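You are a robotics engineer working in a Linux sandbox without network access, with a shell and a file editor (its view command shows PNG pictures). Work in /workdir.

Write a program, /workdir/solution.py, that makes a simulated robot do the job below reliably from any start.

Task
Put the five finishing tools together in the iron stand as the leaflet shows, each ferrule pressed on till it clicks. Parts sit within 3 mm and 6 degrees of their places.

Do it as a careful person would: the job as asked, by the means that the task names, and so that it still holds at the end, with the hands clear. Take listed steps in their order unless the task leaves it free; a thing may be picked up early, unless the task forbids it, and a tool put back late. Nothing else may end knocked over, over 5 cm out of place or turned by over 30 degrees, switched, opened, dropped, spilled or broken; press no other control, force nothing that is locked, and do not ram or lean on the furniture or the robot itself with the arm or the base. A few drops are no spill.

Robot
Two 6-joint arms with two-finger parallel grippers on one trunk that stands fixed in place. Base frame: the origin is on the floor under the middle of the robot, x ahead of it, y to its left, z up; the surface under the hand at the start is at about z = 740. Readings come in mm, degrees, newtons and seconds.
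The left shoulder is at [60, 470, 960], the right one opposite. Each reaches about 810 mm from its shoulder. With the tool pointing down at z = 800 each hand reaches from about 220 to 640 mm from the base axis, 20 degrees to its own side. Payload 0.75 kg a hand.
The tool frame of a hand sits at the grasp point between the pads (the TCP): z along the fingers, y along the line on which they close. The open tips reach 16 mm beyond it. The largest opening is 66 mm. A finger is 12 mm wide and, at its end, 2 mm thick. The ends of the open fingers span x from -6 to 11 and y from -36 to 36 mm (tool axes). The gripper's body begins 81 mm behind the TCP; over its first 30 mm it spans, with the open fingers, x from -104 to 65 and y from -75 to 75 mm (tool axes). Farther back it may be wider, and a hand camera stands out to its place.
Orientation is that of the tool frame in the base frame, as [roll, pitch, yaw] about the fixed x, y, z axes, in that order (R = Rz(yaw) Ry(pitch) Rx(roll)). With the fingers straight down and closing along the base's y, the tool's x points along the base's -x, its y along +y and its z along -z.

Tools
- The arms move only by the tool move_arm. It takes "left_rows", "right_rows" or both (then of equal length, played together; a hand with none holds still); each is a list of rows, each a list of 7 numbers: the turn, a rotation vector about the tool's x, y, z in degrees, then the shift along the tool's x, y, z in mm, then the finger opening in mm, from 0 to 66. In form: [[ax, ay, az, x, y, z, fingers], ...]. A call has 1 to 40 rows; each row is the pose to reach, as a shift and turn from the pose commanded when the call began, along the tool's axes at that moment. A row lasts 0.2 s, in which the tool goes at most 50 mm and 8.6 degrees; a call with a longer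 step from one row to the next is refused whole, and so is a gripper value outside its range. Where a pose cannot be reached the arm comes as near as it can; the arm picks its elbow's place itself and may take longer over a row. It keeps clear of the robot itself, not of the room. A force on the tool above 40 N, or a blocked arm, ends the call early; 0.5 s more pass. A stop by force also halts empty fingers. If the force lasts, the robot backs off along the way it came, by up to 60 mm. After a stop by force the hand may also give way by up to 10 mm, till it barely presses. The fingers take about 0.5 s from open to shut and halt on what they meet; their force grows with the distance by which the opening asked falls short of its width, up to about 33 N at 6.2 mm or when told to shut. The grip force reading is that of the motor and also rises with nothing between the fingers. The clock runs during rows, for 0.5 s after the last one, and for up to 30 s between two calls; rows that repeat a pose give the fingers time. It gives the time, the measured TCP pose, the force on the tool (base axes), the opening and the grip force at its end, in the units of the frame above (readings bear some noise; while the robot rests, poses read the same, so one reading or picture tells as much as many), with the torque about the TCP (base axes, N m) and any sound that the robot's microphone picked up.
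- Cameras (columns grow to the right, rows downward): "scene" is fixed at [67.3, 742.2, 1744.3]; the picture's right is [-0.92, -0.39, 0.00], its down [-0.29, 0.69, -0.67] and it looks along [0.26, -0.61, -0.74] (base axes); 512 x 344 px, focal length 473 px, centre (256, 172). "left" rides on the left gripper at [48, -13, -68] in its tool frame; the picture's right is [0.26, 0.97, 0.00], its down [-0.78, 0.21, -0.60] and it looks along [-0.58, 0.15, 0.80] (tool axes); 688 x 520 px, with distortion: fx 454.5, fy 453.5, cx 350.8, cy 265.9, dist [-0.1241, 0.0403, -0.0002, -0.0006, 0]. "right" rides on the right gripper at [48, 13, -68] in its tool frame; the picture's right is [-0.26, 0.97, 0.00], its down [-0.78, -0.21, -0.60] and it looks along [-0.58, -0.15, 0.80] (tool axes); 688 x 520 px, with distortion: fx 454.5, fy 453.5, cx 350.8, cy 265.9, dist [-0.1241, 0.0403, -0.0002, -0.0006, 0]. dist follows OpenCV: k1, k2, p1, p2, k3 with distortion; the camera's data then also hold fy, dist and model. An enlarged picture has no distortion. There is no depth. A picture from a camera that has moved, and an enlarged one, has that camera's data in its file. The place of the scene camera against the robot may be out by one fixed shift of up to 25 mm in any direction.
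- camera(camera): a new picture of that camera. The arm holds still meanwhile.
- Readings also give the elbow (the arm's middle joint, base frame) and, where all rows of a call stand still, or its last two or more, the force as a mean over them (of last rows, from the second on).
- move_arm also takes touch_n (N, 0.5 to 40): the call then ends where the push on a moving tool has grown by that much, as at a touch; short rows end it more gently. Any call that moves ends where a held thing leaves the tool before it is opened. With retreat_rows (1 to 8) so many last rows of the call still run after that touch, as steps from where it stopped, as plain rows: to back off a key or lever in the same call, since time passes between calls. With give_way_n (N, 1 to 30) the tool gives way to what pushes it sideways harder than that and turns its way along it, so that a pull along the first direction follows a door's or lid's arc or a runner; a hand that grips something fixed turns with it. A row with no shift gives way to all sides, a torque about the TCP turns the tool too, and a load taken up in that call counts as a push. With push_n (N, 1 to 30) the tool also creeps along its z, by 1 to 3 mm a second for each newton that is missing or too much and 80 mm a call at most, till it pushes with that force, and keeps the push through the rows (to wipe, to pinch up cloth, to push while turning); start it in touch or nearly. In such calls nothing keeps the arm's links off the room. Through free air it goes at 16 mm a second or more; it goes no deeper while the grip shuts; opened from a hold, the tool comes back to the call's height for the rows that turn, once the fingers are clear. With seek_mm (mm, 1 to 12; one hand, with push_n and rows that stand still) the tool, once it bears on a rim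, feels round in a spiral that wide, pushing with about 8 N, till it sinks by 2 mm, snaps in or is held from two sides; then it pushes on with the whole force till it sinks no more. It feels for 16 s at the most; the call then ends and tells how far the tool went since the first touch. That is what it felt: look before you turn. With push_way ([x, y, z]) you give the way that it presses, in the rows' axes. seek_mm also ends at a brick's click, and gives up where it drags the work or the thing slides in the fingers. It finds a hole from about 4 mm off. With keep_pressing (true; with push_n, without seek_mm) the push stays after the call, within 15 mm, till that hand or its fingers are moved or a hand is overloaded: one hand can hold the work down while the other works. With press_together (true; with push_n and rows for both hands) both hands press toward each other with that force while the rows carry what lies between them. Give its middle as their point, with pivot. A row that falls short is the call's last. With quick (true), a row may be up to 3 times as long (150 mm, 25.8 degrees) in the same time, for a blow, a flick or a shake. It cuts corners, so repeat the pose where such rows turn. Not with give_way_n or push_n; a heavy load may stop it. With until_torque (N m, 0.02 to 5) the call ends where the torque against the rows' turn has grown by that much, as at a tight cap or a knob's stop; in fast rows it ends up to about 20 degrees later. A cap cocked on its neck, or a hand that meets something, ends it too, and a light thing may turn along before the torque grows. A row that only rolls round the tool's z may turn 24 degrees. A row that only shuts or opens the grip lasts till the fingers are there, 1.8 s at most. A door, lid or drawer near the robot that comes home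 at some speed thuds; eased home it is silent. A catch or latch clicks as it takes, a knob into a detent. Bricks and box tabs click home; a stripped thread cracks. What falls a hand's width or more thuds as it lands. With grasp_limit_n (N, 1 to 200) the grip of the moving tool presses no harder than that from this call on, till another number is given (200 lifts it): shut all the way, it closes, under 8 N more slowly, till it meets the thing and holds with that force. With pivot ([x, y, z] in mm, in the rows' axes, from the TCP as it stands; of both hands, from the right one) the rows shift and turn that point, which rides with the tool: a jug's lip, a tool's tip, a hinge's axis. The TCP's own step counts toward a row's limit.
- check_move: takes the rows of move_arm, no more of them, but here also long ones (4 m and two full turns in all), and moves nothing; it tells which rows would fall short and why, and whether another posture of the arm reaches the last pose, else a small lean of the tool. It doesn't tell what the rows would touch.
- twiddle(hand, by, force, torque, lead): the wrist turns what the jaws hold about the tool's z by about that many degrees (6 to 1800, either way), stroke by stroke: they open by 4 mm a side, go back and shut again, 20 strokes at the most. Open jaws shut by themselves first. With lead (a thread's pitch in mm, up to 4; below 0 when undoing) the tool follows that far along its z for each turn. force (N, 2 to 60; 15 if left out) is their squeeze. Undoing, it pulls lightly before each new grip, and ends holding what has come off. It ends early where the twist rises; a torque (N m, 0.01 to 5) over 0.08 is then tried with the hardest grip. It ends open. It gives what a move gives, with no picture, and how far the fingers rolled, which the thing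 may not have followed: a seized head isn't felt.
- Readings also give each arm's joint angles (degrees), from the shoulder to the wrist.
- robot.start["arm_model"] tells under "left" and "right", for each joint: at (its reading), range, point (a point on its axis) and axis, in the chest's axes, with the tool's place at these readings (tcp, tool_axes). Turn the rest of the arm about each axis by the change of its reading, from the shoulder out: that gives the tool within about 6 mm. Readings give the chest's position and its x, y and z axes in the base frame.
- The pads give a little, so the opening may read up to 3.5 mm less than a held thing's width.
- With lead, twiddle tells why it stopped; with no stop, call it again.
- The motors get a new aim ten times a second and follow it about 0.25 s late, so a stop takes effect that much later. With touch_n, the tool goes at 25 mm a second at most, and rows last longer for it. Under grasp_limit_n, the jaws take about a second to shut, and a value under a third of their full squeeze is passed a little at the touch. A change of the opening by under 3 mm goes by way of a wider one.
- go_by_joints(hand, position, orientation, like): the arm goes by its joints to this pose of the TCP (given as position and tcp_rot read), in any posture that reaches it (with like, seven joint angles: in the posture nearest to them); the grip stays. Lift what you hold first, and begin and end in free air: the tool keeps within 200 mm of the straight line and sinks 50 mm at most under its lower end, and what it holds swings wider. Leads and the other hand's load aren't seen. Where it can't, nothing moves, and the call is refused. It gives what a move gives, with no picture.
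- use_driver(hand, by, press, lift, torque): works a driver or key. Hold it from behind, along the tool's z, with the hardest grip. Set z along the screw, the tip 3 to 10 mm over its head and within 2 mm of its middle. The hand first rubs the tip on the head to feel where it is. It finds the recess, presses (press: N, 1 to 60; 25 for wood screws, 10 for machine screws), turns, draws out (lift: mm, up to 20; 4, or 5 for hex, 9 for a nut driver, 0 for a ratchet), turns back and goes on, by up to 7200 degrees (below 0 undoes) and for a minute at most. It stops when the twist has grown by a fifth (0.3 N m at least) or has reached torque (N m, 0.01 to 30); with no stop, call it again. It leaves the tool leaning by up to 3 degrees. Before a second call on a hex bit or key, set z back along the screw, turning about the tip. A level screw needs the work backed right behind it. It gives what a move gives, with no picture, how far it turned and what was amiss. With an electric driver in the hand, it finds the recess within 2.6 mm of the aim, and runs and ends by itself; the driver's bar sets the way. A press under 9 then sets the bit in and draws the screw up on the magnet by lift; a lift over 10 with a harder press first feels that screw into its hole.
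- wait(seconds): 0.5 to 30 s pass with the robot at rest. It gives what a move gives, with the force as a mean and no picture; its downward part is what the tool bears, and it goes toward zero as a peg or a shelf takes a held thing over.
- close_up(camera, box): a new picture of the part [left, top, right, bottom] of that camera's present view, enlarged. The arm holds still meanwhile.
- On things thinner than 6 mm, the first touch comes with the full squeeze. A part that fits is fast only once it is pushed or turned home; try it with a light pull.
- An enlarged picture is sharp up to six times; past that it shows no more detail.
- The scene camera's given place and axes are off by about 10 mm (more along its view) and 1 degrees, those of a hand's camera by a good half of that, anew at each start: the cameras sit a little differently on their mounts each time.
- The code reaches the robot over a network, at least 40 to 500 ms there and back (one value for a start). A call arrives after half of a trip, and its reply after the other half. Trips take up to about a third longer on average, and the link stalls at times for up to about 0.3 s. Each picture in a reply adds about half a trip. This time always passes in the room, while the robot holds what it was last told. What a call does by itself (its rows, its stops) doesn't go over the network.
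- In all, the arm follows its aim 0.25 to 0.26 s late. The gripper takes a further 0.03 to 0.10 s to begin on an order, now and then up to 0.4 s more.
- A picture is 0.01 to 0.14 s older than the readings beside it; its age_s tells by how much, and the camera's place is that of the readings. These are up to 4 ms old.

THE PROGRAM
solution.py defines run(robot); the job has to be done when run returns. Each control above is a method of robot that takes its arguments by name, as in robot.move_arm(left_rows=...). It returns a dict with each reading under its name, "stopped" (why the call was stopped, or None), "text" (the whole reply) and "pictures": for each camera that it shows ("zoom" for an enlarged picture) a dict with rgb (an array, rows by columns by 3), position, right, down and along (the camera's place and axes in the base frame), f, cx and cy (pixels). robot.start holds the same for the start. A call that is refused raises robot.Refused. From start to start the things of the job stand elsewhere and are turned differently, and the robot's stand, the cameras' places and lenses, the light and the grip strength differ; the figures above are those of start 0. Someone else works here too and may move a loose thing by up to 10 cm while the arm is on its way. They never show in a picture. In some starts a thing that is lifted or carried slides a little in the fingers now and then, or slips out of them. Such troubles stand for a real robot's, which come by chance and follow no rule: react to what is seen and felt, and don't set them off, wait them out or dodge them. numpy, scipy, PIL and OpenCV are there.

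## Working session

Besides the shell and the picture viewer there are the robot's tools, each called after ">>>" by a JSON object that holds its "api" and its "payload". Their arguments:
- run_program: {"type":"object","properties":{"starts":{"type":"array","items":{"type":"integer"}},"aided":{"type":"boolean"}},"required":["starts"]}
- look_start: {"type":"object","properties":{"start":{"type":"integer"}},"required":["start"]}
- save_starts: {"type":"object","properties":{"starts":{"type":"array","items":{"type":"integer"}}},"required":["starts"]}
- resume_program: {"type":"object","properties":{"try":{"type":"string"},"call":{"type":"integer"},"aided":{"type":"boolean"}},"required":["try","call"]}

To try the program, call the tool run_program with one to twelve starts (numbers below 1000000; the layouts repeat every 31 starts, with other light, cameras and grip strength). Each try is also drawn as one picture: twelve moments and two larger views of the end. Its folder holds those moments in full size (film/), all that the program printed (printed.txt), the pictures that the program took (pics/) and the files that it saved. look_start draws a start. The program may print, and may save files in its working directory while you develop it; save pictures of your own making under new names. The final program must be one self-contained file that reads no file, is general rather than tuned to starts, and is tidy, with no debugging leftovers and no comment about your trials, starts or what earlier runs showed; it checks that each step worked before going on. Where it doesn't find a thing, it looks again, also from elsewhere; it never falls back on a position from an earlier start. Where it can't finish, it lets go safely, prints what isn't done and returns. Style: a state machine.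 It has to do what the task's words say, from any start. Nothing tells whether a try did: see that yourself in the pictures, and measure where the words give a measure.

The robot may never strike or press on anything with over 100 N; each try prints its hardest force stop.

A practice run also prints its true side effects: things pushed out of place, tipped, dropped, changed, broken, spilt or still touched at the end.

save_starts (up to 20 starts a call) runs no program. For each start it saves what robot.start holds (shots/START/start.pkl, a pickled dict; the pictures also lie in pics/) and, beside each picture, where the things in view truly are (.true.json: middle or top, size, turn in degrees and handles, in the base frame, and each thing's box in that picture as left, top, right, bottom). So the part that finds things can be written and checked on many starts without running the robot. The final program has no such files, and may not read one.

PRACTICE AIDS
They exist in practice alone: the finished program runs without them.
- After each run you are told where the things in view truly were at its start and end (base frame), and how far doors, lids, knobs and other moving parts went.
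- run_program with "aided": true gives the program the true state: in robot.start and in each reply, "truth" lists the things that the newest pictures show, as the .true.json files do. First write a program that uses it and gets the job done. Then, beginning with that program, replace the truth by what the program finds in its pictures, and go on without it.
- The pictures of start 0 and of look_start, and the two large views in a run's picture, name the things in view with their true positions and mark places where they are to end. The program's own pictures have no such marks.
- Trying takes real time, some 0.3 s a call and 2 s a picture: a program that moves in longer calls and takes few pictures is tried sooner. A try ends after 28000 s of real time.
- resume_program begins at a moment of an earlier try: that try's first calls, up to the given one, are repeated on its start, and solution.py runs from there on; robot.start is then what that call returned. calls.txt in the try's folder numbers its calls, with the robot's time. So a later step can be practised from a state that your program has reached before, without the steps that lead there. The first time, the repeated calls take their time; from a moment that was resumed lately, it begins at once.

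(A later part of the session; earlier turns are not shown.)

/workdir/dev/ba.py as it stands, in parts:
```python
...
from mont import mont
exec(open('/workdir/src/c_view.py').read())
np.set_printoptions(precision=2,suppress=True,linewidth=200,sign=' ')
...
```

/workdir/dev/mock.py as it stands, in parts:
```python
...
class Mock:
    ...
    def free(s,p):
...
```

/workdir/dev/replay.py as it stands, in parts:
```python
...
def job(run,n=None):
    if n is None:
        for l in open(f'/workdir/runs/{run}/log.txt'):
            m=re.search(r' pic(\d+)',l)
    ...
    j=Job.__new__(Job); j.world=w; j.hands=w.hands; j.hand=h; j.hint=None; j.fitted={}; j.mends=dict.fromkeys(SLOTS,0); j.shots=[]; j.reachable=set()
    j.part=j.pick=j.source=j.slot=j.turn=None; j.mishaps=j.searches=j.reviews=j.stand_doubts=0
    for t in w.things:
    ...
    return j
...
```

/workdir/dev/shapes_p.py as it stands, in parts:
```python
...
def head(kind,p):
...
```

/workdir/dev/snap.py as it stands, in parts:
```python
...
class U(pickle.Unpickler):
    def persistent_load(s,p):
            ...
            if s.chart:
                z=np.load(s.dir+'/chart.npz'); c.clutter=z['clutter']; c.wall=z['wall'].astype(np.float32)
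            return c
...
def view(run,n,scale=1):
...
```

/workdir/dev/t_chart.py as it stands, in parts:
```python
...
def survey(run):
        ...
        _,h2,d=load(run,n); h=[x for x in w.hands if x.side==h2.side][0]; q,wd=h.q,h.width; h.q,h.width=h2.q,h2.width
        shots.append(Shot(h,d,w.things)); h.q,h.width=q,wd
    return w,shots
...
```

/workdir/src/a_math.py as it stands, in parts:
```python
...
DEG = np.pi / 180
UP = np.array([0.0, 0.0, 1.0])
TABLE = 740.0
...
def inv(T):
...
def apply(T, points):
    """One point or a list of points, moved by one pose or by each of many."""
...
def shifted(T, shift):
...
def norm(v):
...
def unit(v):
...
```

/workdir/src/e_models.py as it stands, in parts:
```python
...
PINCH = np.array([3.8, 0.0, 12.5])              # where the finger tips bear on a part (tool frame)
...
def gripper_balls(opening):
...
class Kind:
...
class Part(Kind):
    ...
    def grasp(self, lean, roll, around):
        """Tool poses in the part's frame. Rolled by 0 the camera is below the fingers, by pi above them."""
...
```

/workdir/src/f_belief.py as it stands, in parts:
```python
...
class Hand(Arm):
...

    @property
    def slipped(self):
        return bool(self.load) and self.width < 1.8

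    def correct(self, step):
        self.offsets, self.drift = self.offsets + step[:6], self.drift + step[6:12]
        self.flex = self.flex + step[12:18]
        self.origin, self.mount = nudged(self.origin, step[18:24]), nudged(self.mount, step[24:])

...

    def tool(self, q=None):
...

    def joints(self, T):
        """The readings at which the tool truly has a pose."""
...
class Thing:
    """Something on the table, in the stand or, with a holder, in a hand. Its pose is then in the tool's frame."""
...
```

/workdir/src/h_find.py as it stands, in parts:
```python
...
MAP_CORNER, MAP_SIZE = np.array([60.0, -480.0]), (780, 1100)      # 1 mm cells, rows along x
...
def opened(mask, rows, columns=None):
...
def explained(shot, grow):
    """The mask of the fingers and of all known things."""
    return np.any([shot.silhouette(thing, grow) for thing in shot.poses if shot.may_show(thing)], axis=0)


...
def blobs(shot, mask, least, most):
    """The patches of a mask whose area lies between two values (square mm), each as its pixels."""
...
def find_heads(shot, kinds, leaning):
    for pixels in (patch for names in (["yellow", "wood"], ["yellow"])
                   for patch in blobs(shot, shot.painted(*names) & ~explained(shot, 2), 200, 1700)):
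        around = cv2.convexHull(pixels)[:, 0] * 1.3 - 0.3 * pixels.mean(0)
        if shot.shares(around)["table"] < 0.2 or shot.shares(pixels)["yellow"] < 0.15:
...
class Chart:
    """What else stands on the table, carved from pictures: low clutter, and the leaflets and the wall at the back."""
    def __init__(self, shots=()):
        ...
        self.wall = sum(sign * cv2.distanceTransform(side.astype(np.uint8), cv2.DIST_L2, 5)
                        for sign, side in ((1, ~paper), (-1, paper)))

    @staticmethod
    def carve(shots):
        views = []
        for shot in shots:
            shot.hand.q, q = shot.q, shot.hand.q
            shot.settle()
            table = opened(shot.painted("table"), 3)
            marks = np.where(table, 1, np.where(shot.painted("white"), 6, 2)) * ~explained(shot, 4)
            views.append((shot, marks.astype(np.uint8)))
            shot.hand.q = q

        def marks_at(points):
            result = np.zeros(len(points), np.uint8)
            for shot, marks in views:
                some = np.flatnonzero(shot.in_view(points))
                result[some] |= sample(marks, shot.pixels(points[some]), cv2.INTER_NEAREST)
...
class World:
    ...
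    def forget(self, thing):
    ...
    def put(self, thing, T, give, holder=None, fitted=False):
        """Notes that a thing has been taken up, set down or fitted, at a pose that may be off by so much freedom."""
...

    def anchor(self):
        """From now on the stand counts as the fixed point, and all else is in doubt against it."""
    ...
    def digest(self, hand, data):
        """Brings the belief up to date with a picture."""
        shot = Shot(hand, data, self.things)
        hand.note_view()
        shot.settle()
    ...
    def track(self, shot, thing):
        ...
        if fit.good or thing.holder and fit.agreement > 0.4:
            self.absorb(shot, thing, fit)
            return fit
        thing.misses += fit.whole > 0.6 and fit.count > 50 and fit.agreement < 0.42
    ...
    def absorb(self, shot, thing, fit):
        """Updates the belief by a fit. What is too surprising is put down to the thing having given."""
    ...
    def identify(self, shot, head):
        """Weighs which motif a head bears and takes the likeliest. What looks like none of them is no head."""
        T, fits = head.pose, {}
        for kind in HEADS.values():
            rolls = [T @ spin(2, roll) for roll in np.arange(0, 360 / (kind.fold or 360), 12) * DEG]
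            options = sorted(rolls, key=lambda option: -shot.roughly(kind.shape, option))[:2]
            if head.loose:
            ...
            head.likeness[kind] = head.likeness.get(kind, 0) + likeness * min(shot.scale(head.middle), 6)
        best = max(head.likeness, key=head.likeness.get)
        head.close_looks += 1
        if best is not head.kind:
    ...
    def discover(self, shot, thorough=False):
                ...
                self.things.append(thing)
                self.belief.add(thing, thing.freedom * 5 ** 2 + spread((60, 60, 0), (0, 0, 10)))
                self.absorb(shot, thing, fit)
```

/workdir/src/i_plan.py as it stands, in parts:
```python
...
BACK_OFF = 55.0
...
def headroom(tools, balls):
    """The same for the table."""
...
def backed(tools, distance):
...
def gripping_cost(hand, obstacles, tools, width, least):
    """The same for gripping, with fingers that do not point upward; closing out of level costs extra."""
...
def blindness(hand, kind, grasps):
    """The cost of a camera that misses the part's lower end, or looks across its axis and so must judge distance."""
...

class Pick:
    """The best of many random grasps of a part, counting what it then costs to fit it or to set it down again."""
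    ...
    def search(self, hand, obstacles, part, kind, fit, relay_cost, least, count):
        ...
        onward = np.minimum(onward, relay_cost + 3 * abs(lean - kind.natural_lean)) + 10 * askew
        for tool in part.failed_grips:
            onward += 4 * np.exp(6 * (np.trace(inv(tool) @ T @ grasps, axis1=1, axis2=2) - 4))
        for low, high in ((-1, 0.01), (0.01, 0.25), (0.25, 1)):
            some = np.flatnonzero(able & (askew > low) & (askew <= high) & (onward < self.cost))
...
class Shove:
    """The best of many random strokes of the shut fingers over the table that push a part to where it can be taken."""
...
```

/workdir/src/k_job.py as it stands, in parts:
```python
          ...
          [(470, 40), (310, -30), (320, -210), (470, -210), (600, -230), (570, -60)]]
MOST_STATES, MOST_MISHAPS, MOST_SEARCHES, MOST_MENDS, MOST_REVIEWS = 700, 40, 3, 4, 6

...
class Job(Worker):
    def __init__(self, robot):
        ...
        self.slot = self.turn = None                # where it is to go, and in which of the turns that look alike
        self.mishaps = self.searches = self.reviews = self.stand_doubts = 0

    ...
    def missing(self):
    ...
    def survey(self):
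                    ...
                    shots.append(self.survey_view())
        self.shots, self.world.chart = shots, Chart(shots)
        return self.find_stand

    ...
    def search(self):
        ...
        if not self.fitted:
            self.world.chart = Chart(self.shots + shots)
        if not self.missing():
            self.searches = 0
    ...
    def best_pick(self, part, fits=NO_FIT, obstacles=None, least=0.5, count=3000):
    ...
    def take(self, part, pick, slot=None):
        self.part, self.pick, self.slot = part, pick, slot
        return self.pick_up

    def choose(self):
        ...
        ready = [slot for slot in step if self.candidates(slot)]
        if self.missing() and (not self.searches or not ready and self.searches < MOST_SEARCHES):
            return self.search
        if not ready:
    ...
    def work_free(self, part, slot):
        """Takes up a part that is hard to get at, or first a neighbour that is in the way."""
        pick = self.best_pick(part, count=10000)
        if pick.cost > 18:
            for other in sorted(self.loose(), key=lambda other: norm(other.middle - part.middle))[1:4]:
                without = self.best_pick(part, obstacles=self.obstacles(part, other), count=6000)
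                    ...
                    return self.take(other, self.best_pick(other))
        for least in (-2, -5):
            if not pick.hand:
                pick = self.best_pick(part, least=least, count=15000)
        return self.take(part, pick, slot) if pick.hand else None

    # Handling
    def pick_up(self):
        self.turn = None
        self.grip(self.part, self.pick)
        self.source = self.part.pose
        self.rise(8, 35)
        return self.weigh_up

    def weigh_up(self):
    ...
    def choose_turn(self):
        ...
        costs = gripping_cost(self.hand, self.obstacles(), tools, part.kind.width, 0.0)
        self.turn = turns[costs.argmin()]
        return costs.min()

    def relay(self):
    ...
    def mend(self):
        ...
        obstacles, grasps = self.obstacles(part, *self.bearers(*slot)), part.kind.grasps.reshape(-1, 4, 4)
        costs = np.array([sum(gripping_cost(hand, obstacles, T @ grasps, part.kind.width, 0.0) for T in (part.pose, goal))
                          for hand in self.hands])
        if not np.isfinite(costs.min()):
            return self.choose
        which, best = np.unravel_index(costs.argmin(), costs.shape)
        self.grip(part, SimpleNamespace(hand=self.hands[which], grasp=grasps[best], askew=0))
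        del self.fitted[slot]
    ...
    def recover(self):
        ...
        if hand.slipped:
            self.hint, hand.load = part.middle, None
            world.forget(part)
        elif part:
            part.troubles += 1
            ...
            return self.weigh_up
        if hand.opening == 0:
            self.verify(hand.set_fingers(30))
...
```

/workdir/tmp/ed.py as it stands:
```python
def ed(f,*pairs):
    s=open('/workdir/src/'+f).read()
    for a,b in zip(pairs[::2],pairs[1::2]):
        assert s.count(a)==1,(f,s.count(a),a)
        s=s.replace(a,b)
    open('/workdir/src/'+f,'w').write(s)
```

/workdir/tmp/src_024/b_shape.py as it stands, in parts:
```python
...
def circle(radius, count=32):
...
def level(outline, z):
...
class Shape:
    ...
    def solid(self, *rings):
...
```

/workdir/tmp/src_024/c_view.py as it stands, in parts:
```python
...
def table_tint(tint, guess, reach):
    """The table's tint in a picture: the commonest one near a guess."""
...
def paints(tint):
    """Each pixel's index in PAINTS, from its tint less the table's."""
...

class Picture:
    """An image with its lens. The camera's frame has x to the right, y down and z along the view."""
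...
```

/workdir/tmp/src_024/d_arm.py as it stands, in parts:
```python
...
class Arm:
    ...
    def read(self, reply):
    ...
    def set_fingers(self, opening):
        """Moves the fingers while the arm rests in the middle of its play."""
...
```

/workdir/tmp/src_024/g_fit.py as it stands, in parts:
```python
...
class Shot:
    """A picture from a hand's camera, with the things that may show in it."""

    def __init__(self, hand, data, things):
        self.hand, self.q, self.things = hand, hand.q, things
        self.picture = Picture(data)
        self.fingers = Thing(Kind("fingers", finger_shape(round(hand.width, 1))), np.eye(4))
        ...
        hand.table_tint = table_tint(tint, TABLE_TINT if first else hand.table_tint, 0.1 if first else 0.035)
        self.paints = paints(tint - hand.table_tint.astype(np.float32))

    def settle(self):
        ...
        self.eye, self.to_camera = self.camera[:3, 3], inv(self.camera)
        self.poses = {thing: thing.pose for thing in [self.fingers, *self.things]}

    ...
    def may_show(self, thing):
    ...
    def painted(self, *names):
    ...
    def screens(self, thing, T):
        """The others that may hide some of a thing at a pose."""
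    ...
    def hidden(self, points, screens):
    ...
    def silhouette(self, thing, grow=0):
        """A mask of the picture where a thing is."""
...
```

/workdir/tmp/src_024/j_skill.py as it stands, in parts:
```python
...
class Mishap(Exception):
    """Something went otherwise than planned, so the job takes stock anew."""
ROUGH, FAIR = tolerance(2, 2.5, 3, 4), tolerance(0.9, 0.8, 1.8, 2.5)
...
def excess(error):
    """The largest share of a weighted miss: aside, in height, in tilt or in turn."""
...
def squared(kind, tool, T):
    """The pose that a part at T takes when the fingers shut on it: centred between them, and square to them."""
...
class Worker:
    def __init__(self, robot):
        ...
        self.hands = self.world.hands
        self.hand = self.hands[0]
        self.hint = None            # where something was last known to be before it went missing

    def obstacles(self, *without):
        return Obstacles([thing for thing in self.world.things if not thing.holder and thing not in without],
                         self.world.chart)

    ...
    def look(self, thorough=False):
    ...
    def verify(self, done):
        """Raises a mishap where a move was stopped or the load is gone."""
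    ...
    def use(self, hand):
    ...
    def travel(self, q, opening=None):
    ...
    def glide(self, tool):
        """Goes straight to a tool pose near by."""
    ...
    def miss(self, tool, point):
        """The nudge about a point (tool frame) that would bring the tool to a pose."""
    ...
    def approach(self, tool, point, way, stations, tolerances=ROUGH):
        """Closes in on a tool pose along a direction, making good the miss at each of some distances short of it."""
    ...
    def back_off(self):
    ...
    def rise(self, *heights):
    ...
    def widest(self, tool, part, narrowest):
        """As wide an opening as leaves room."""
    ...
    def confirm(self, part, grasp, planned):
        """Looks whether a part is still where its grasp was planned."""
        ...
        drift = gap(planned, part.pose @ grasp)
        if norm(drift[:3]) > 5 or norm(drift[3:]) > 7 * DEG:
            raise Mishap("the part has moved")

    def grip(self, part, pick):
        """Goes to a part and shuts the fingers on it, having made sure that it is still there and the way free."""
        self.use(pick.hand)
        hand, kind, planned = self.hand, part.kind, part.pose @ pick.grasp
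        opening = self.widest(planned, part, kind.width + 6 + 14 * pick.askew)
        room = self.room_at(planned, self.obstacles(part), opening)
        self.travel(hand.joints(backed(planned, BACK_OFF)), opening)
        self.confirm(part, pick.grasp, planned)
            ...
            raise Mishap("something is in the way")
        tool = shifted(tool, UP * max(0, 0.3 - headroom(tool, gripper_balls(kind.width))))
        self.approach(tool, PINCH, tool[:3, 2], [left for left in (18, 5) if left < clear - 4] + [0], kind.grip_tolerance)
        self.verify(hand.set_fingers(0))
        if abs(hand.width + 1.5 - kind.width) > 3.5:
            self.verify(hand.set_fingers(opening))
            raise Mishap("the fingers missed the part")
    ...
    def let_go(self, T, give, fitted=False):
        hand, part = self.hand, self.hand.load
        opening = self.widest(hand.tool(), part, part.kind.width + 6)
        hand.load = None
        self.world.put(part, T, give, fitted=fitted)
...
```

```bash
cd /workdir; export OMP_NUM_THREADS=1; grep -h "travel miss" runs/024*/log.txt | cut -c1-150 | head; python - <<'E'
import sys; sys.path.insert(0,'tmp')
from ed import ed
ed('c_view.py','''class Picture:''','''def brassy(tint):
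    """Where a tint is too deep a yellow for wood, even in the shade."""
    return tint[..., 1] < 0.75 * tint[..., 2] - 0.6


class Picture:''')
ed('g_fit.py',
'''    """A picture from a hand's camera, with the things that may show in it."""

    def __init__(self, hand, data, things):
        self.hand, self.q, self.things = hand, hand.q, things
''','''    """A picture from a hand's camera, with the things that may show in it and the blocks that may hide them."""

    def __init__(self, hand, data, things, blocks):
        self.hand, self.q, self.things, self.blocks = hand, hand.q, things, blocks
''',
'''        self.paints = paints(tint - hand.table_tint.astype(np.float32))
''','''        tint -= hand.table_tint.astype(np.float32)
        self.paints = paints(tint)
        self.brass = self.painted("yellow") & brassy(tint)
''',
'''[self.fingers, *self.things]}''','''[self.fingers, *self.things, *self.blocks]}''')
ed('h_find.py',
'''    return np.any([shot.silhouette(thing, grow) for thing in shot.poses if shot.may_show(thing)], axis=0)
''','''    return np.any([shot.silhouette(thing, grow) for thing in [shot.fingers, *shot.things] if shot.may_show(thing)], 0)
''',
'''    for pixels in (patch for names in (["yellow", "wood"], ["yellow"])
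                   for patch in blobs(shot, shot.painted(*names) & ~explained(shot, 2), 200, 1700)):
''','''    masks = shot.painted("yellow", "wood"), shot.painted("yellow"), shot.brass
    for pixels in (patch for mask in masks for patch in blobs(shot, mask & ~explained(shot, 2), 170, 1700)):
''',
'''                        for sign, side in ((1, ~paper), (-1, paper)))
''','''                        for sign, side in ((1, ~paper), (-1, paper)))
        self.bulky = opened(self.clutter > 0, 19)
        self.blocks = []
        tall = opened((self.clutter > 20) & ~paper, 25).view(np.uint8)
        for outline in cv2.findContours(tall, cv2.RETR_EXTERNAL, cv2.CHAIN_APPROX_SIMPLE)[0]:
            middle, sizes, turn = cv2.minAreaRect(outline)
            if 0.8 * np.prod(sizes) < cv2.contourArea(outline) < 15000:
                corners = cv2.boxPoints((middle, np.subtract(sizes, 5), turn))[:, ::-1] + MAP_CORNER
                shape = Shape().solid(level(corners, TABLE), level(corners, TABLE + 25))
                self.blocks.append(Thing(Kind("block", shape), np.eye(4)))

    def clear(self, thing):
        """Small clutter where a known thing lies is that thing itself, or its shadow."""
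        near = np.zeros(MAP_SIZE, np.uint8)
        cv2.circle(near, np.rint(thing.middle[:2] - MAP_CORNER).astype(int)[::-1], 30, 1, -1)
        self.clutter[near.view(bool) & ~self.bulky] = 0
''',
'''        shot = Shot(hand, data, self.things)
''','''        shot = Shot(hand, data, self.things, self.chart.blocks)
''',
'''    def anchor(self):''','''    def draw_chart(self, shots):
        self.chart = Chart(shots)
        for thing in self.things:
            self.chart.clear(thing)

    def anchor(self):''',
'''        T, fits = head.pose, {}
''','''        T, fits = head.pose, {}
        if shot.hidden(apply(T, level(circle(10, 12), 48)), shot.screens(head, T)).mean() > 0.3:
            return
''',
'''        best = max(head.likeness, key=head.likeness.get)
''','''        claims = {other.kind: other.lead for other in self.things if other.close_looks and other is not head}
        best = max(head.likeness, key=lambda kind: head.likeness[kind] - min(claims.get(kind, 0) / 3, 1.5))
''',
'''                self.absorb(shot, thing, fit)
''' if False else '''(0, 0, 10)))
                self.absorb(shot, thing, fit)''','''(0, 0, 10)))
                self.absorb(shot, thing, fit)
                self.chart.clear(thing)''')
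ed('f_belief.py','''    @property
    def loose(self):''','''    @property
    def lead(self):
        """By how much more a head looks like its kind than like any other."""
        return max(self.likeness[self.kind] - sorted(self.likeness.values())[-2], 0)

    @property
    def loose(self):''')
ed('j_skill.py',
'''        hand = self.hand
        for _ in range(tries):
            error = weights @ self.miss(tool, point)
            if excess(error) < 1:
                return
''','''        hand, distances = self.hand, []
        for _ in range(tries):
            error = weights @ self.miss(tool, point)
            if excess(error) < 1:
                return
            distances.append(norm(self.miss(tool, point)[:3]))
            if len(distances) > 2 and distances[-1] > max(5.5, 0.7 * distances[-3]):
                hand.trim = np.zeros(6)
                raise Mishap("the hand is held up")
''',
'''    def grip(self, part, pick):
        """Goes to a part and shuts the fingers on it, having made sure that it is still there and the way free."""
        self.use(pick.hand)
        hand, kind, planned = self.hand, part.kind, part.pose @ pick.grasp
        opening = self.widest(planned, part, kind.width + 6 + 14 * pick.askew)
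''','''    def grip(self, part, pick):
        """Goes to a part, makes sure that it is still there and shuts the fingers on it. Tells where it was."""
        self.use(pick.hand)
        hand, kind, planned = self.hand, part.kind, part.pose @ pick.grasp
        part.failed_grips.append(planned)
        opening = self.widest(planned, part, pick.width + 6 + 14 * abs(pick.grasp[2, 1]))
''',
'''        tool = shifted(tool, UP * max(0, 0.3 - headroom(tool, gripper_balls(kind.width))))
        self.approach(tool, PINCH, tool[:3, 2], [left for left in (18, 5) if left < clear - 4] + [0], kind.grip_tolerance)
        self.verify(hand.set_fingers(0))
        if abs(hand.width + 1.5 - kind.width) > 3.5:
''','''        tool = shifted(tool, UP * max(0, 0.3 - headroom(tool, gripper_balls(pick.width))))
        stations = [left for left in (18, 5) if left < clear - 4] + [0]
        self.approach(tool, PINCH, tool[:3, 2], stations, kind.grip_tolerance)
        self.verify(hand.set_fingers(0))
        if abs(hand.width + 1.5 - pick.width) > min(3.5, 0.4 * pick.width):
''',
'''        hand.load = part
        self.world.put(part, squared(kind, hand.tool(), part.pose), 1.5, holder=hand)
''','''        hand.load, source = part, part.pose
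        self.world.put(part, squared(kind, hand.tool(), source), 1.5, holder=hand)
        return source

    def push_aside(self, part, shove):
        """Slides a part over the table with the shut fingers."""
        self.use(shove.hand)
        hand, planned = self.hand, part.pose @ shove.grasp
        self.travel(hand.joints(backed(planned, BACK_OFF)), 30)
        self.confirm(part, shove.grasp, planned)
        start = part.pose @ shove.grasp
        self.verify(hand.set_fingers(1))
        self.approach(start, PINCH, start[:3, 2], [25, 8, 0], FAIR)
        self.hint = apply(shove.result, part.kind.shape.middle)
        self.world.forget(part)
        self.approach(shifted(start, shove.stroke), PINCH, unit(shove.stroke), np.arange(0, norm(shove.stroke), 6)[::-1])
        self.glide(shifted(hand.tool(), 4 * (UP - unit(shove.stroke))))
        self.back_off()
        self.verify(hand.set_fingers(30))
''',
'''        if norm(drift[:3]) > 5 or norm(drift[3:]) > 7 * DEG:
''','''        if norm(drift[:3]) > 5 or norm(drift[3:]) > 7 * DEG:
            part.failed_grips = part.failed_grips[:-1]
''',
'''        opening = self.widest(hand.tool(), part, part.kind.width + 6)
''','''        opening = self.widest(hand.tool(), part, hand.width + 7.5)
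''')
ed('k_job.py',
'''        self.shots, self.world.chart = shots, Chart(shots)
''','''        self.shots = shots
        self.world.draw_chart(shots)
''',
'''            self.world.chart = Chart(self.shots + shots)
''','''            self.world.draw_chart(self.shots + shots)
''',
'''        if self.missing() and (not self.searches or not ready and self.searches < MOST_SEARCHES):
''','''        if self.missing() and self.searches < MOST_SEARCHES + 2 * (not ready):
''',
'''        """Takes up a part that is hard to get at, or first a neighbour that is in the way."""
        pick = self.best_pick(part, count=10000)
        if pick.cost > 18:
''','''        """Takes up a part that is hard to get at, or first a neighbour that is in the way, or pushes it aside."""
        pick = self.best_pick(part, count=15000)
        if pick.cost > 18:
''',
'''        for least in (-2, -5):
            if not pick.hand:
                pick = self.best_pick(part, least=least, count=15000)
        return self.take(part, pick, slot) if pick.hand else None
''','''        for least in (-1, -2.5, -5):
            if not pick.hand:
                pick = self.best_pick(part, least=least, count=15000)
            if least == -1 and pick.cost > 27 + 4 * part.relays and self.shoves < MOST_SHOVES:
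                shove = Shove(self.hands, self.obstacles(part), part, 30000 + self.shoves)
                if shove.cost < min(pick.cost, 30):
                    self.part, self.pick, self.slot = part, shove, None
                    return self.shove
        return self.take(part, pick, slot) if pick.hand else None
''',
'''        self.part, self.pick, self.slot = part, pick, slot
''','''        self.part, self.pick, self.slot = part, pick, slot if pick.width == part.kind.width else None
''',
'''        self.grip(self.part, self.pick)
        self.source = self.part.pose
        self.rise(8, 35)
        return self.weigh_up
''','''        self.source = self.grip(self.part, self.pick)
        self.rise(8, 35)
        return self.weigh_up

    def shove(self):
        self.shoves, self.searches = self.shoves + 1, 0
        self.push_aside(self.part, self.pick)
        self.look()
        return self.choose
''',
'''        self.turn = turns[costs.argmin()]
        return costs.min()
''','''        self.turn = turns[costs.argmin()]
        return costs.min() + max(blindness(self.hand, part.kind, inv(part.local)) - 2.5, 0)
''',
'''grasp=grasps[best], askew=0))''','''grasp=grasps[best], width=part.kind.width))''',
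'''        costs = np.array([sum(gripping_cost(hand, obstacles, T @ grasps, part.kind.width, 0.0) for T in (part.pose, goal))
                          for hand in self.hands])
''','''        costs = np.array([sum(gripping_cost(hand, obstacles, T @ grasps, part.kind.width, 0) for T in (part.pose, goal))
                          + blindness(hand, part.kind, grasps) + part.kind.fouling.ravel() for hand in self.hands])
        costs += aversion(part, part.pose @ grasps)
''',
'''self.mishaps = self.searches = self.reviews = self.stand_doubts = 0''','''self.mishaps = self.searches = self.shoves = self.reviews = self.stand_doubts = 0''',
'''MOST_STATES, MOST_MISHAPS, MOST_SEARCHES, MOST_MENDS, MOST_REVIEWS = 700, 40, 3, 4, 6''',
'''MOST_STATES, MOST_MISHAPS, MOST_SEARCHES, MOST_SHOVES, MOST_MENDS, MOST_REVIEWS = 700, 40, 3, 8, 5, 6''',
'''        if hand.opening == 0:''','''        if hand.opening < 10:''')
ed('i_plan.py',
'''        for tool in part.failed_grips:
            onward += 4 * np.exp(6 * (np.trace(inv(tool) @ T @ grasps, axis1=1, axis2=2) - 4))
''','''        onward += aversion(part, T @ grasps)
''',
'''class Pick:''','''def aversion(part, tools):
    """The cost of tool poses that are turned much like those at which a part could not be taken."""
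    return sum(4 * np.exp(6 * (np.trace(inv(failed) @ tools, axis1=1, axis2=2) - 4)) for failed in part.failed_grips)


class Pick:''')
E
sed -i 's/Shot(h,d,w.things)/Shot(h,d,w.things,[])/' dev/t_chart.py; sed -i 's/j.mishaps=j.searches=/j.mishaps=j.shoves=j.searches=/' dev/replay.py
python - <<'E'
s=open('/workdir/dev/snap.py').read()
s=s.replace("c.wall=z['wall'].astype(np.float32)","c.wall=z['wall'].astype(np.float32); old=Chart.carve; Chart.carve=staticmethod(lambda _:(c.clutter,c.wall<=0)); c=Chart([1]); Chart.carve=staticmethod(old)")
open('/workdir/dev/snap.py','w').write(s)
E
grep -n "SEARCH\|new bar\|forget\|FIND_STAND\|PICK" runs/024_start32/log.txt | head -20 | cut -c1-150; grep " pic.* wide" runs/024_start32/log.txt | sed -n 1,40p | cut -c1-150
```

```text
[335 t535 c110]   travel miss [-0.1 -1.2  2.2  0.2 -1.4 -0.1] [  47.1   56.1   35.5   -1.2   70.3 -155.3]
[500 t927 c136]   travel miss [ 0.2 -2.2  0.0 -0.3 -0.1 -0.2] [  60.1   47.5   70.1    0.6   62.2 -113.5]
[143 t295 c43]   travel miss [ 0.0 -1.0  2.1  0.7 -0.5 -0.4] [-35.8  41.5  40.4  -9.2 102.1  13.5]
[737 t1332 c138]   travel miss [ 0.9  0.1 -0.5 -1.5  0.1  2.1] [  0.0 -15.0 105.0   0.0  90.0   0.0]
48:[39 t77 c24] FIND_STAND 
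50:[39 t77 c24] SEARCH ["the green tool's bar"]
65:[56 t117 c41]   new bar [496.1 440.4 762.6] tilt 30
74:[70 t141 c49]   forget triangle [ 560.6 -219.3  749.4]
82:[76 t157 c59] PICK ring[573.6 -55.4 747.9] right cost 10.1 lean 101 cant 0 FETCH
101:[101 t203 c69] PICK red handle[451.9  21.1 785.0] right cost 0.0 lean 22 cant 0 slot
128:[137 t255 c75] PICK yellow handle[479.9 265.9 785.0] left cost 0.1 lean 27 cant 0 slot
137:[152 t291 c82]   forget bar [ 560.4 -218.7  747.8]
159:[176 t313 c84] PICK green handle[443.9 122.3 785.1] left cost 0.0 lean 16 cant 0 slot
187:[213 t357 c90] PICK blue handle[581.8 265.4 785.0] left cost 0.0 lean 15 cant 0 slot
212:[247 t401 c97] PICK white handle[356.5  24.5 785.0] left cost 0.0 lean 2 cant 0 slot
238:[281 t443 c101] PICK ferrule[393.0 -97.8 746.7] right cost 0.8 lean 11f cant 0 slot
264:[320 t503 c108] PICK ferrule[ 628.4 -245.2  746.7] right cost 0.8 lean 18f cant 0 slot
291:[353 t552 c113] PICK ferrule[311.7 -24.2 746.7] left cost 0.7 lean 11f cant 0 slot
325:[398 t608 c117] PICK ferrule[571.3 106.5 746.7] left cost 3.7 lean 10f cant -0 slot
351:[444 t673 c122] PICK ferrule[ 356.8 -234.3  746.7] right cost 7.1 lean 53 cant 0 slot
353:[449 t686 c123]   forget triangle [ 559.9 -218.8  749.5]
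361:[458 t703 c124]   forget bar [489.3 441.9 762.7]
379:[482 t726 c129] PICK star[407.5 -46.8 748.7] right cost 2.6 lean 63f cant 0 slot
409:[526 t784 c137] PICK ring[ 312.2 -105.8  747.8] right cost 2.6 lean 66f cant 0 slot
[4 t8 c1]  pic1 wide l 
[8 t15 c4]  pic4 wide l stan:0.72/6.3 ferr:0.85/7.8
[10 t24 c6]  pic5 wide l stan:0.70/0.8 ring:0.73/1.7 ferr:0.88/0.5 gree:0.90/0.8 blue:0.92/0.5 ferr:0.63/1.9
[13 t28 c7]  pic7 wide l stan:0.78/0.3 gree:0.89/0.3 blue:0.93/0.4 ferr:0.77/0.4 red:0.87/0.3 yell:0.87/0.3
[15 t31 c8]  pic8 wide l stan:0.88/0.5 gree:0.75/0.5 blue:0.88/0.4 yell:0.88/0.4
[17 t35 c10]  pic9 wide l stan:0.98/0.3 gree:0.92/0.3 blue:0.90/0.3 yell:0.87/0.3
[19 t40 c12]  pic10 wide l stan:0.96/1.5 gree:0.87/1.2 red:0.92/1.4 yell:0.86/1.1 star:0.52/1.5
[22 t46 c14]  pic12 wide l stan:0.96/0.8 red:0.88/0.9 star:0.81/1.0 cros:0.76/1.1 whit:0.83/1.0 ferr:0.84/0.9
[26 t57 c16]  pic14 wide r stan:0.82/4.5 gree:0.82/4.2 red:0.84/4.3 whit:0.52/4.0 star:0.75/4.1 ring:0.73/4.2 ferr:0.71/4.3 ferr:0.68/4.6
[28 t60 c17]  pic15 wide r stan:0.86/2.1 gree:0.80/1.7 red:0.76/2.1 blue:0.81/1.5 whit:0.75/2.1 star:0.71/2.5 cros:0.73/1.7 ring:0.62/2.7 ferr:0.70/2.
[31 t64 c18]  pic17 wide r stan:0.84/0.5 ferr:0.68/0.5 ferr:0.73/0.5 ferr:0.59/0.6
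[34 t68 c20]  pic19 wide r stan:0.86/0.7 red:0.76/0.6 tria:0.59/0.6 star:0.61/0.6 ferr:0.63/0.5 ferr:0.72/1.9 ferr:0.63/0.4
[37 t74 c21]  pic21 wide r tria:0.70/0.4 ring:0.76/0.9 ferr:0.53/0.2 ferr:0.74/0.5
[39 t77 c22]  pic22 wide r stan:0.73/0.4 gree:0.85/0.4 red:0.81/0.4 tria:0.78/0.6 ring:0.69/0.6 ferr:0.62/0.4 ferr:0.72/0.7
[42 t88 c24]  pic23 wide l stan:0.79/0.0 gree:0.87/0.0 red:0.87/0.0 whit:0.80/0.1 star:0.79/0.1 ferr:0.72/0.0 ferr:0.89/0.1 ferr:0.61/0.0
[45 t92 c26]  pic25 wide l stan:0.88/0.0 gree:0.86/0.0 red:0.89/0.0 blue:0.92/0.1 yell:0.80/0.1 whit:0.86/0.0 star:0.71/0.0 cros:0.64/0.4 ring:0.77/0.
[49 t96 c27]  pic28 wide l stan:0.73/0.0 gree:0.86/0.0 red:0.76/0.0 blue:0.87/0.0 yell:0.88/0.0 whit:0.76/0.0 star:0.62/0.1 cros:0.73/0.0 ring:0.76/0.
[52 t101 c29]  pic30 wide l stan:0.80/0.0 gree:0.85/0.0 red:0.86/0.0 blue:0.89/0.1 yell:0.78/0.0 whit:0.83/0.0 star:0.67/0.0 cros:0.63/0.0 ring:0.68/0
[54 t110 c35]  pic31 wide l stan:0.91/0.0 gree:0.92/0.0 yell:0.80/0.0 cros:0.53/0.0
[56 t117 c39]  pic32 wide l yell:0.92/0.0 cros:0.72/0.0
[58 t124 c44]  pic33 wide l stan:0.93/0.0 yell:0.86/0.0 whit:0.74/0.0 cros:0.78/0.1 ferr:0.71/0.0
[60 t127 c44]  pic34 wide l stan:0.90/0.0 gree:0.92/0.0 red:0.91/0.0 whit:0.78/0.1 cros:0.82/0.1 ferr:0.80/0.0 tria:x1
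[62 t130 c45]  pic35 wide l stan:0.87/0.0 gree:0.84/0.0 red:0.88/0.0 whit:0.76/0.1 star:0.84/0.0 ferr:0.72/0.0 ferr:0.90/0.0 ferr:0.58/0.0 tria:x1
[65 t134 c46]  pic37 wide l stan:0.83/0.0 red:0.93/0.0 whit:0.79/0.0 star:0.74/0.0 cros:0.85/0.0 ferr:0.78/0.0 ferr:0.69/0.1 tria:x1
[67 t138 c48]  pic38 wide l ferr:0.74/0.0 ferr:0.74/0.0 ferr:0.75/0.0 tria:x1
[69 t141 c49]  pic39 wide l stan:0.95/0.0 star:0.80/0.1 ferr:0.78/0.1 ferr:0.73/0.0 tria:x1
[73 t153 c50]  pic41 wide r ferr:0.74/0.1
[76 t157 c52]  pic43 wide r stan:0.76/0.0 bar:x1 star:0.79/0.0 ring:0.72/0.1 ferr:0.72/0.1
[78 t168 c59]  pic44 wide r stan:0.89/0.0 ring:0.86/0.1 ferr:0.66/0.0
[81 t172 c60]  pic46 wide r stan:0.92/0.0 ring:0.78/0.1
[91 t190 c61]  pic48 wide r ring*:0.75/1.0
[101 t203 c63]  pic49 wide r ring:0.84/3.2 ferr:0.91/0.0
[103 t216 c70]  pic50 wide r stan:0.89/0.0 gree:0.86/0.1 red:0.74/0.1 ferr:0.68/0.0
[105 t218 c70]  pic51 wide r stan:0.86/0.0 gree:0.90/0.0 red:0.74/0.0 ferr:0.68/0.0
[114 t229 c71]  pic52 wide r stan:0.83/0.0 gree:0.85/0.1 red*:0.67/1.5
[116 t233 c72]  pic53 wide r stan:0.90/0.0 red*:0.73/0.5 ferr:0.75/0.0
[120 t237 c73]  pic54 wide r stan:0.89/0.0 red*:0.70/0.6 ferr:0.71/0.0
[137 t255 c74]  pic55 wide r stan:0.85/0.0 red^:0.75/1.3 bar:x1
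[140 t266 c76]  pic56 wide l yell:0.80/0.0
[142 t268 c77]  pic57 wide l yell:0.79/0.0
```

```bash
cd /workdir && wc -l src/*.py && cat dev/devlog.py
```

```text
   109 src/a_math.py
    87 src/b_shape.py
   147 src/c_view.py
   161 src/d_arm.py
   193 src/e_models.py
   199 src/f_belief.py
   260 src/g_fit.py
   388 src/h_find.py
   343 src/i_plan.py
   316 src/j_skill.py
   424 src/k_job.py
  2627 total
# ---- development logger ----
import pickle as _pk, time as _tm, traceback as _tb, os as _os, resource as _rs
cv2.setNumThreads(1)
np.set_printoptions(precision=1,suppress=True,linewidth=200,floatmode='fixed')
_LOG=[None]; _N=[0,0,0.0]; _U=np.array([1,1,1,DEG,DEG,DEG]); _T0=[0]; _F=[None]; _CAP=float(open("/workdir/tmp/CAP").read())*60; _CALLS=3200
class _Out(BaseException): pass
def _log(*a):
    if _LOG[0] is None: _LOG[0]=open('log.txt','w')
    print(f'[{_N[0]} t{_N[2]:.0f} c{_tm.process_time():.0f}]',*a,file=_LOG[0],flush=True)
class _P(_pk.Pickler):
    def persistent_id(s,o):
        if isinstance(o,Kind) and o.name!='fingers': return ('kind',o.name)
        if isinstance(o,type) and o.__module__==__name__: return ('class',o.__name__)
        if isinstance(o,Chart): return ('chart',0)
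        if isinstance(o,Picture): return ('lens',0)
        if isinstance(o,_Spy): return ('robot',0)
class _Spy:
    def __init__(s,r): s.r=r; s.start=r.start; s.Refused=r.Refused; _T0[0]=_now()
    def __getattr__(s,n):
        def f(**k):
            _N[0]+=1
            if _N[0]>_CALLS or _now()-_T0[0]>_CAP or _os.path.exists('/workdir/tmp/STOP'): raise _Out()
            try: r=getattr(s.r,n)(**k)
            except s.Refused as e: _log('REFUSED',n,str(e)[:200]); raise
            _N[2]=r.get('time',_N[2]); _F[0]=r
            if r.get('stopped'): _log('STOPPED',str(r['stopped'])[:150])
            if 'heard' in r['text']: _log('HEARD',r['text'][r['text'].index('heard'):].split('\n')[0][:80])
            return r
        return f
def _wrap(cls,name,before=None,after=None):
    old=getattr(cls,name)
    def new(s,*a,**k):
        if before: before(s,*a,**k)
        try: r=old(s,*a,**k)
        except Mishap as e:
            if not hasattr(e,'told'): e.told=1; _log('MISHAP',name,e)
            raise
        if after: after(s,r,*a,**k)
        return r
    new.__name__=name; setattr(cls,name,new)
def _snap(w,hand,data):
    _N[1]+=1; _os.makedirs('snap',exist_ok=True); w._before={t:t.pose for t in w.things}
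    d={k:v for k,v in data.items() if k!='rgb'}; d['png']=cv2.imencode('.png',np.ascontiguousarray(data['rgb']))[1]
    with open(f'snap/{_N[1]}.pkl','wb') as f: _P(f).dump((w,hand,d))
    if getattr(w,'_chart',None)!=id(w.chart):
        w._chart=id(w.chart); np.savez_compressed('chart.npz',clutter=w.chart.clutter,wall=w.chart.wall.astype(np.float16))
def _short(t): return (t.colour or t.kind.name)[:4]+('*' if t.holder else '^' if t.fitted else '')
def _dig(w,sh,hand,data):
    _log(f' pic{_N[1]}','wide' if sh.picture.dist.any() else 'zoom',hand.side[0],' '.join(f'{_short(t)}:'+(f'{f.agreement:.2f}/{norm((t.pose-w._before[t])[:3,3]):.1f}' if f else 'x%d'%t.misses) for t,f in sh.fits.items() if f or t.misses or t.holder))
    del w._before
_wrap(World,'digest',_snap,_dig)
_wrap(World,'forget',lambda w,t:_log('  forget',t.name,t.middle))
_wrap(Belief,'add',lambda b,t,c:isinstance(t,Thing) and _log('  new',t.name,t.middle,f'tilt {np.arccos(np.clip(t.pose[2,2],-1,1))/DEG:.0f}'))
_wrap(World,'identify',None,lambda w,r,sh,h:_log('  ident',h.name,h.middle,h.close_looks,'|',' '.join(f'{v:.1f}' for v in h.likeness.values())))
def _part(j): return j.part.name+str(j.part.middle) if j.part else ''
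for _n in 'begin survey find_stand search choose weigh_up relay fit doubt_stand seat release check mend review recover finish'.split():
    _wrap(Job,_n,lambda j,_n=_n:_log(_n.upper(),j.slot and slot_name(*j.slot) if _n in('fit','mend') else [slot_name(*s) for s in j.missing()] if _n=='search' else f'depth {j.depth():.1f}' if _n in('seat','release') else ''))
def _g(g): return f'lean {np.arccos(-g[2,2])/DEG:.0f}{"f" if g[2,0]>0 else ""} cant {np.arcsin(g[2,1])/DEG:.0f}'
_wrap(Job,'pick_up',lambda j:_log('PICK',_part(j),j.pick.hand.side,f'cost {j.pick.cost:.1f}',_g(j.pick.grasp),'slot' if j.slot else 'FETCH'))
_wrap(Job,'choose_turn',None,lambda j,r:_log(f'  turn cost {r:.1f}',_g(inv(j.hand.load.local)),'pinch at',apply(inv(j.hand.load.local),PINCH)))
def _off(j,s):
    o=inv(j.planned_place(*s))@j.fitted[s].pose; f=s[0].fold
    return f'{o[:3,3]} tilt {np.arccos(min(o[2,2],1))/DEG:.1f}'+(f' yaw {wrap(heading(o[:2,0]),2*np.pi/f)/DEG:.1f}' if f else '')
_wrap(Job,'fault',None,lambda j,r,s:_log('  fault',slot_name(*s),r,_off(j,s)))
_wrap(Worker,'steer',lambda j,*a:setattr(j,'_n',_N[0]),lambda j,r,T,p,w,n:n>4 and _log('  steer',f'{excess(w@j.miss(T,p)):.1f}',_N[0]-j._n,j.miss(T,p)/_U))
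_wrap(Worker,'press',None,lambda j,r,T,s,t:_log(f'  press {s:.1f} went {r:.1f}',j.miss(T,j.hand.load.local[:3,3])/_U,'F',np.array(_F[0][j.hand.side+'_ft_force'])))
_wrap(Worker,'travel',None,lambda j,r,q,*a:abs(j.hand.q-q).max()>2*DEG and _log('  travel miss',(j.hand.q-q)/DEG,q/DEG))
_wrap(Worker,'grip',None,lambda j,r,*a:_log('  width',j.hand.width))
_wrap(Worker,'set_down',lambda j,T:_log('  set down',T[:3,3]))
_J=[None]; _NU=[None]
def _nudge(h,r,change,free=True):
    j=_J[0]
    if not free and h.load and j.turn is not None and change[1] and not change[[0,2,3,4,5]].any() and sys._getframe(2).f_code.co_name=='enter':
        _log('  dip' if change[1]>0 else '  lift',(j.part.pose-j.goal())[:3,3]-j.part.kind.depth*UP)
    if _NU[0] is None: _NU[0]=open('nudges.txt','w')
    print(_N[0],h.side[0],int(free),*np.round(np.r_[h._q0,change,h.q-h._q0,h.trim]/DEG,3),file=_NU[0],flush=True)
import sys
_wrap(Arm,'nudge',lambda h,*a:setattr(h,'_q0',h.q),_nudge)
def run(robot):
    try: _J[0]=Job(_Spy(robot)); _J[0].run()
    except _Out: _log('CAPPED')
    except Exception: _log('CRASH',_tb.format_exc())
    _log('END',f'real {(_now()-_T0[0])/60:.0f} min, rss {_rs.getrusage(0).ru_maxrss/1000:.0f} MB')
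```

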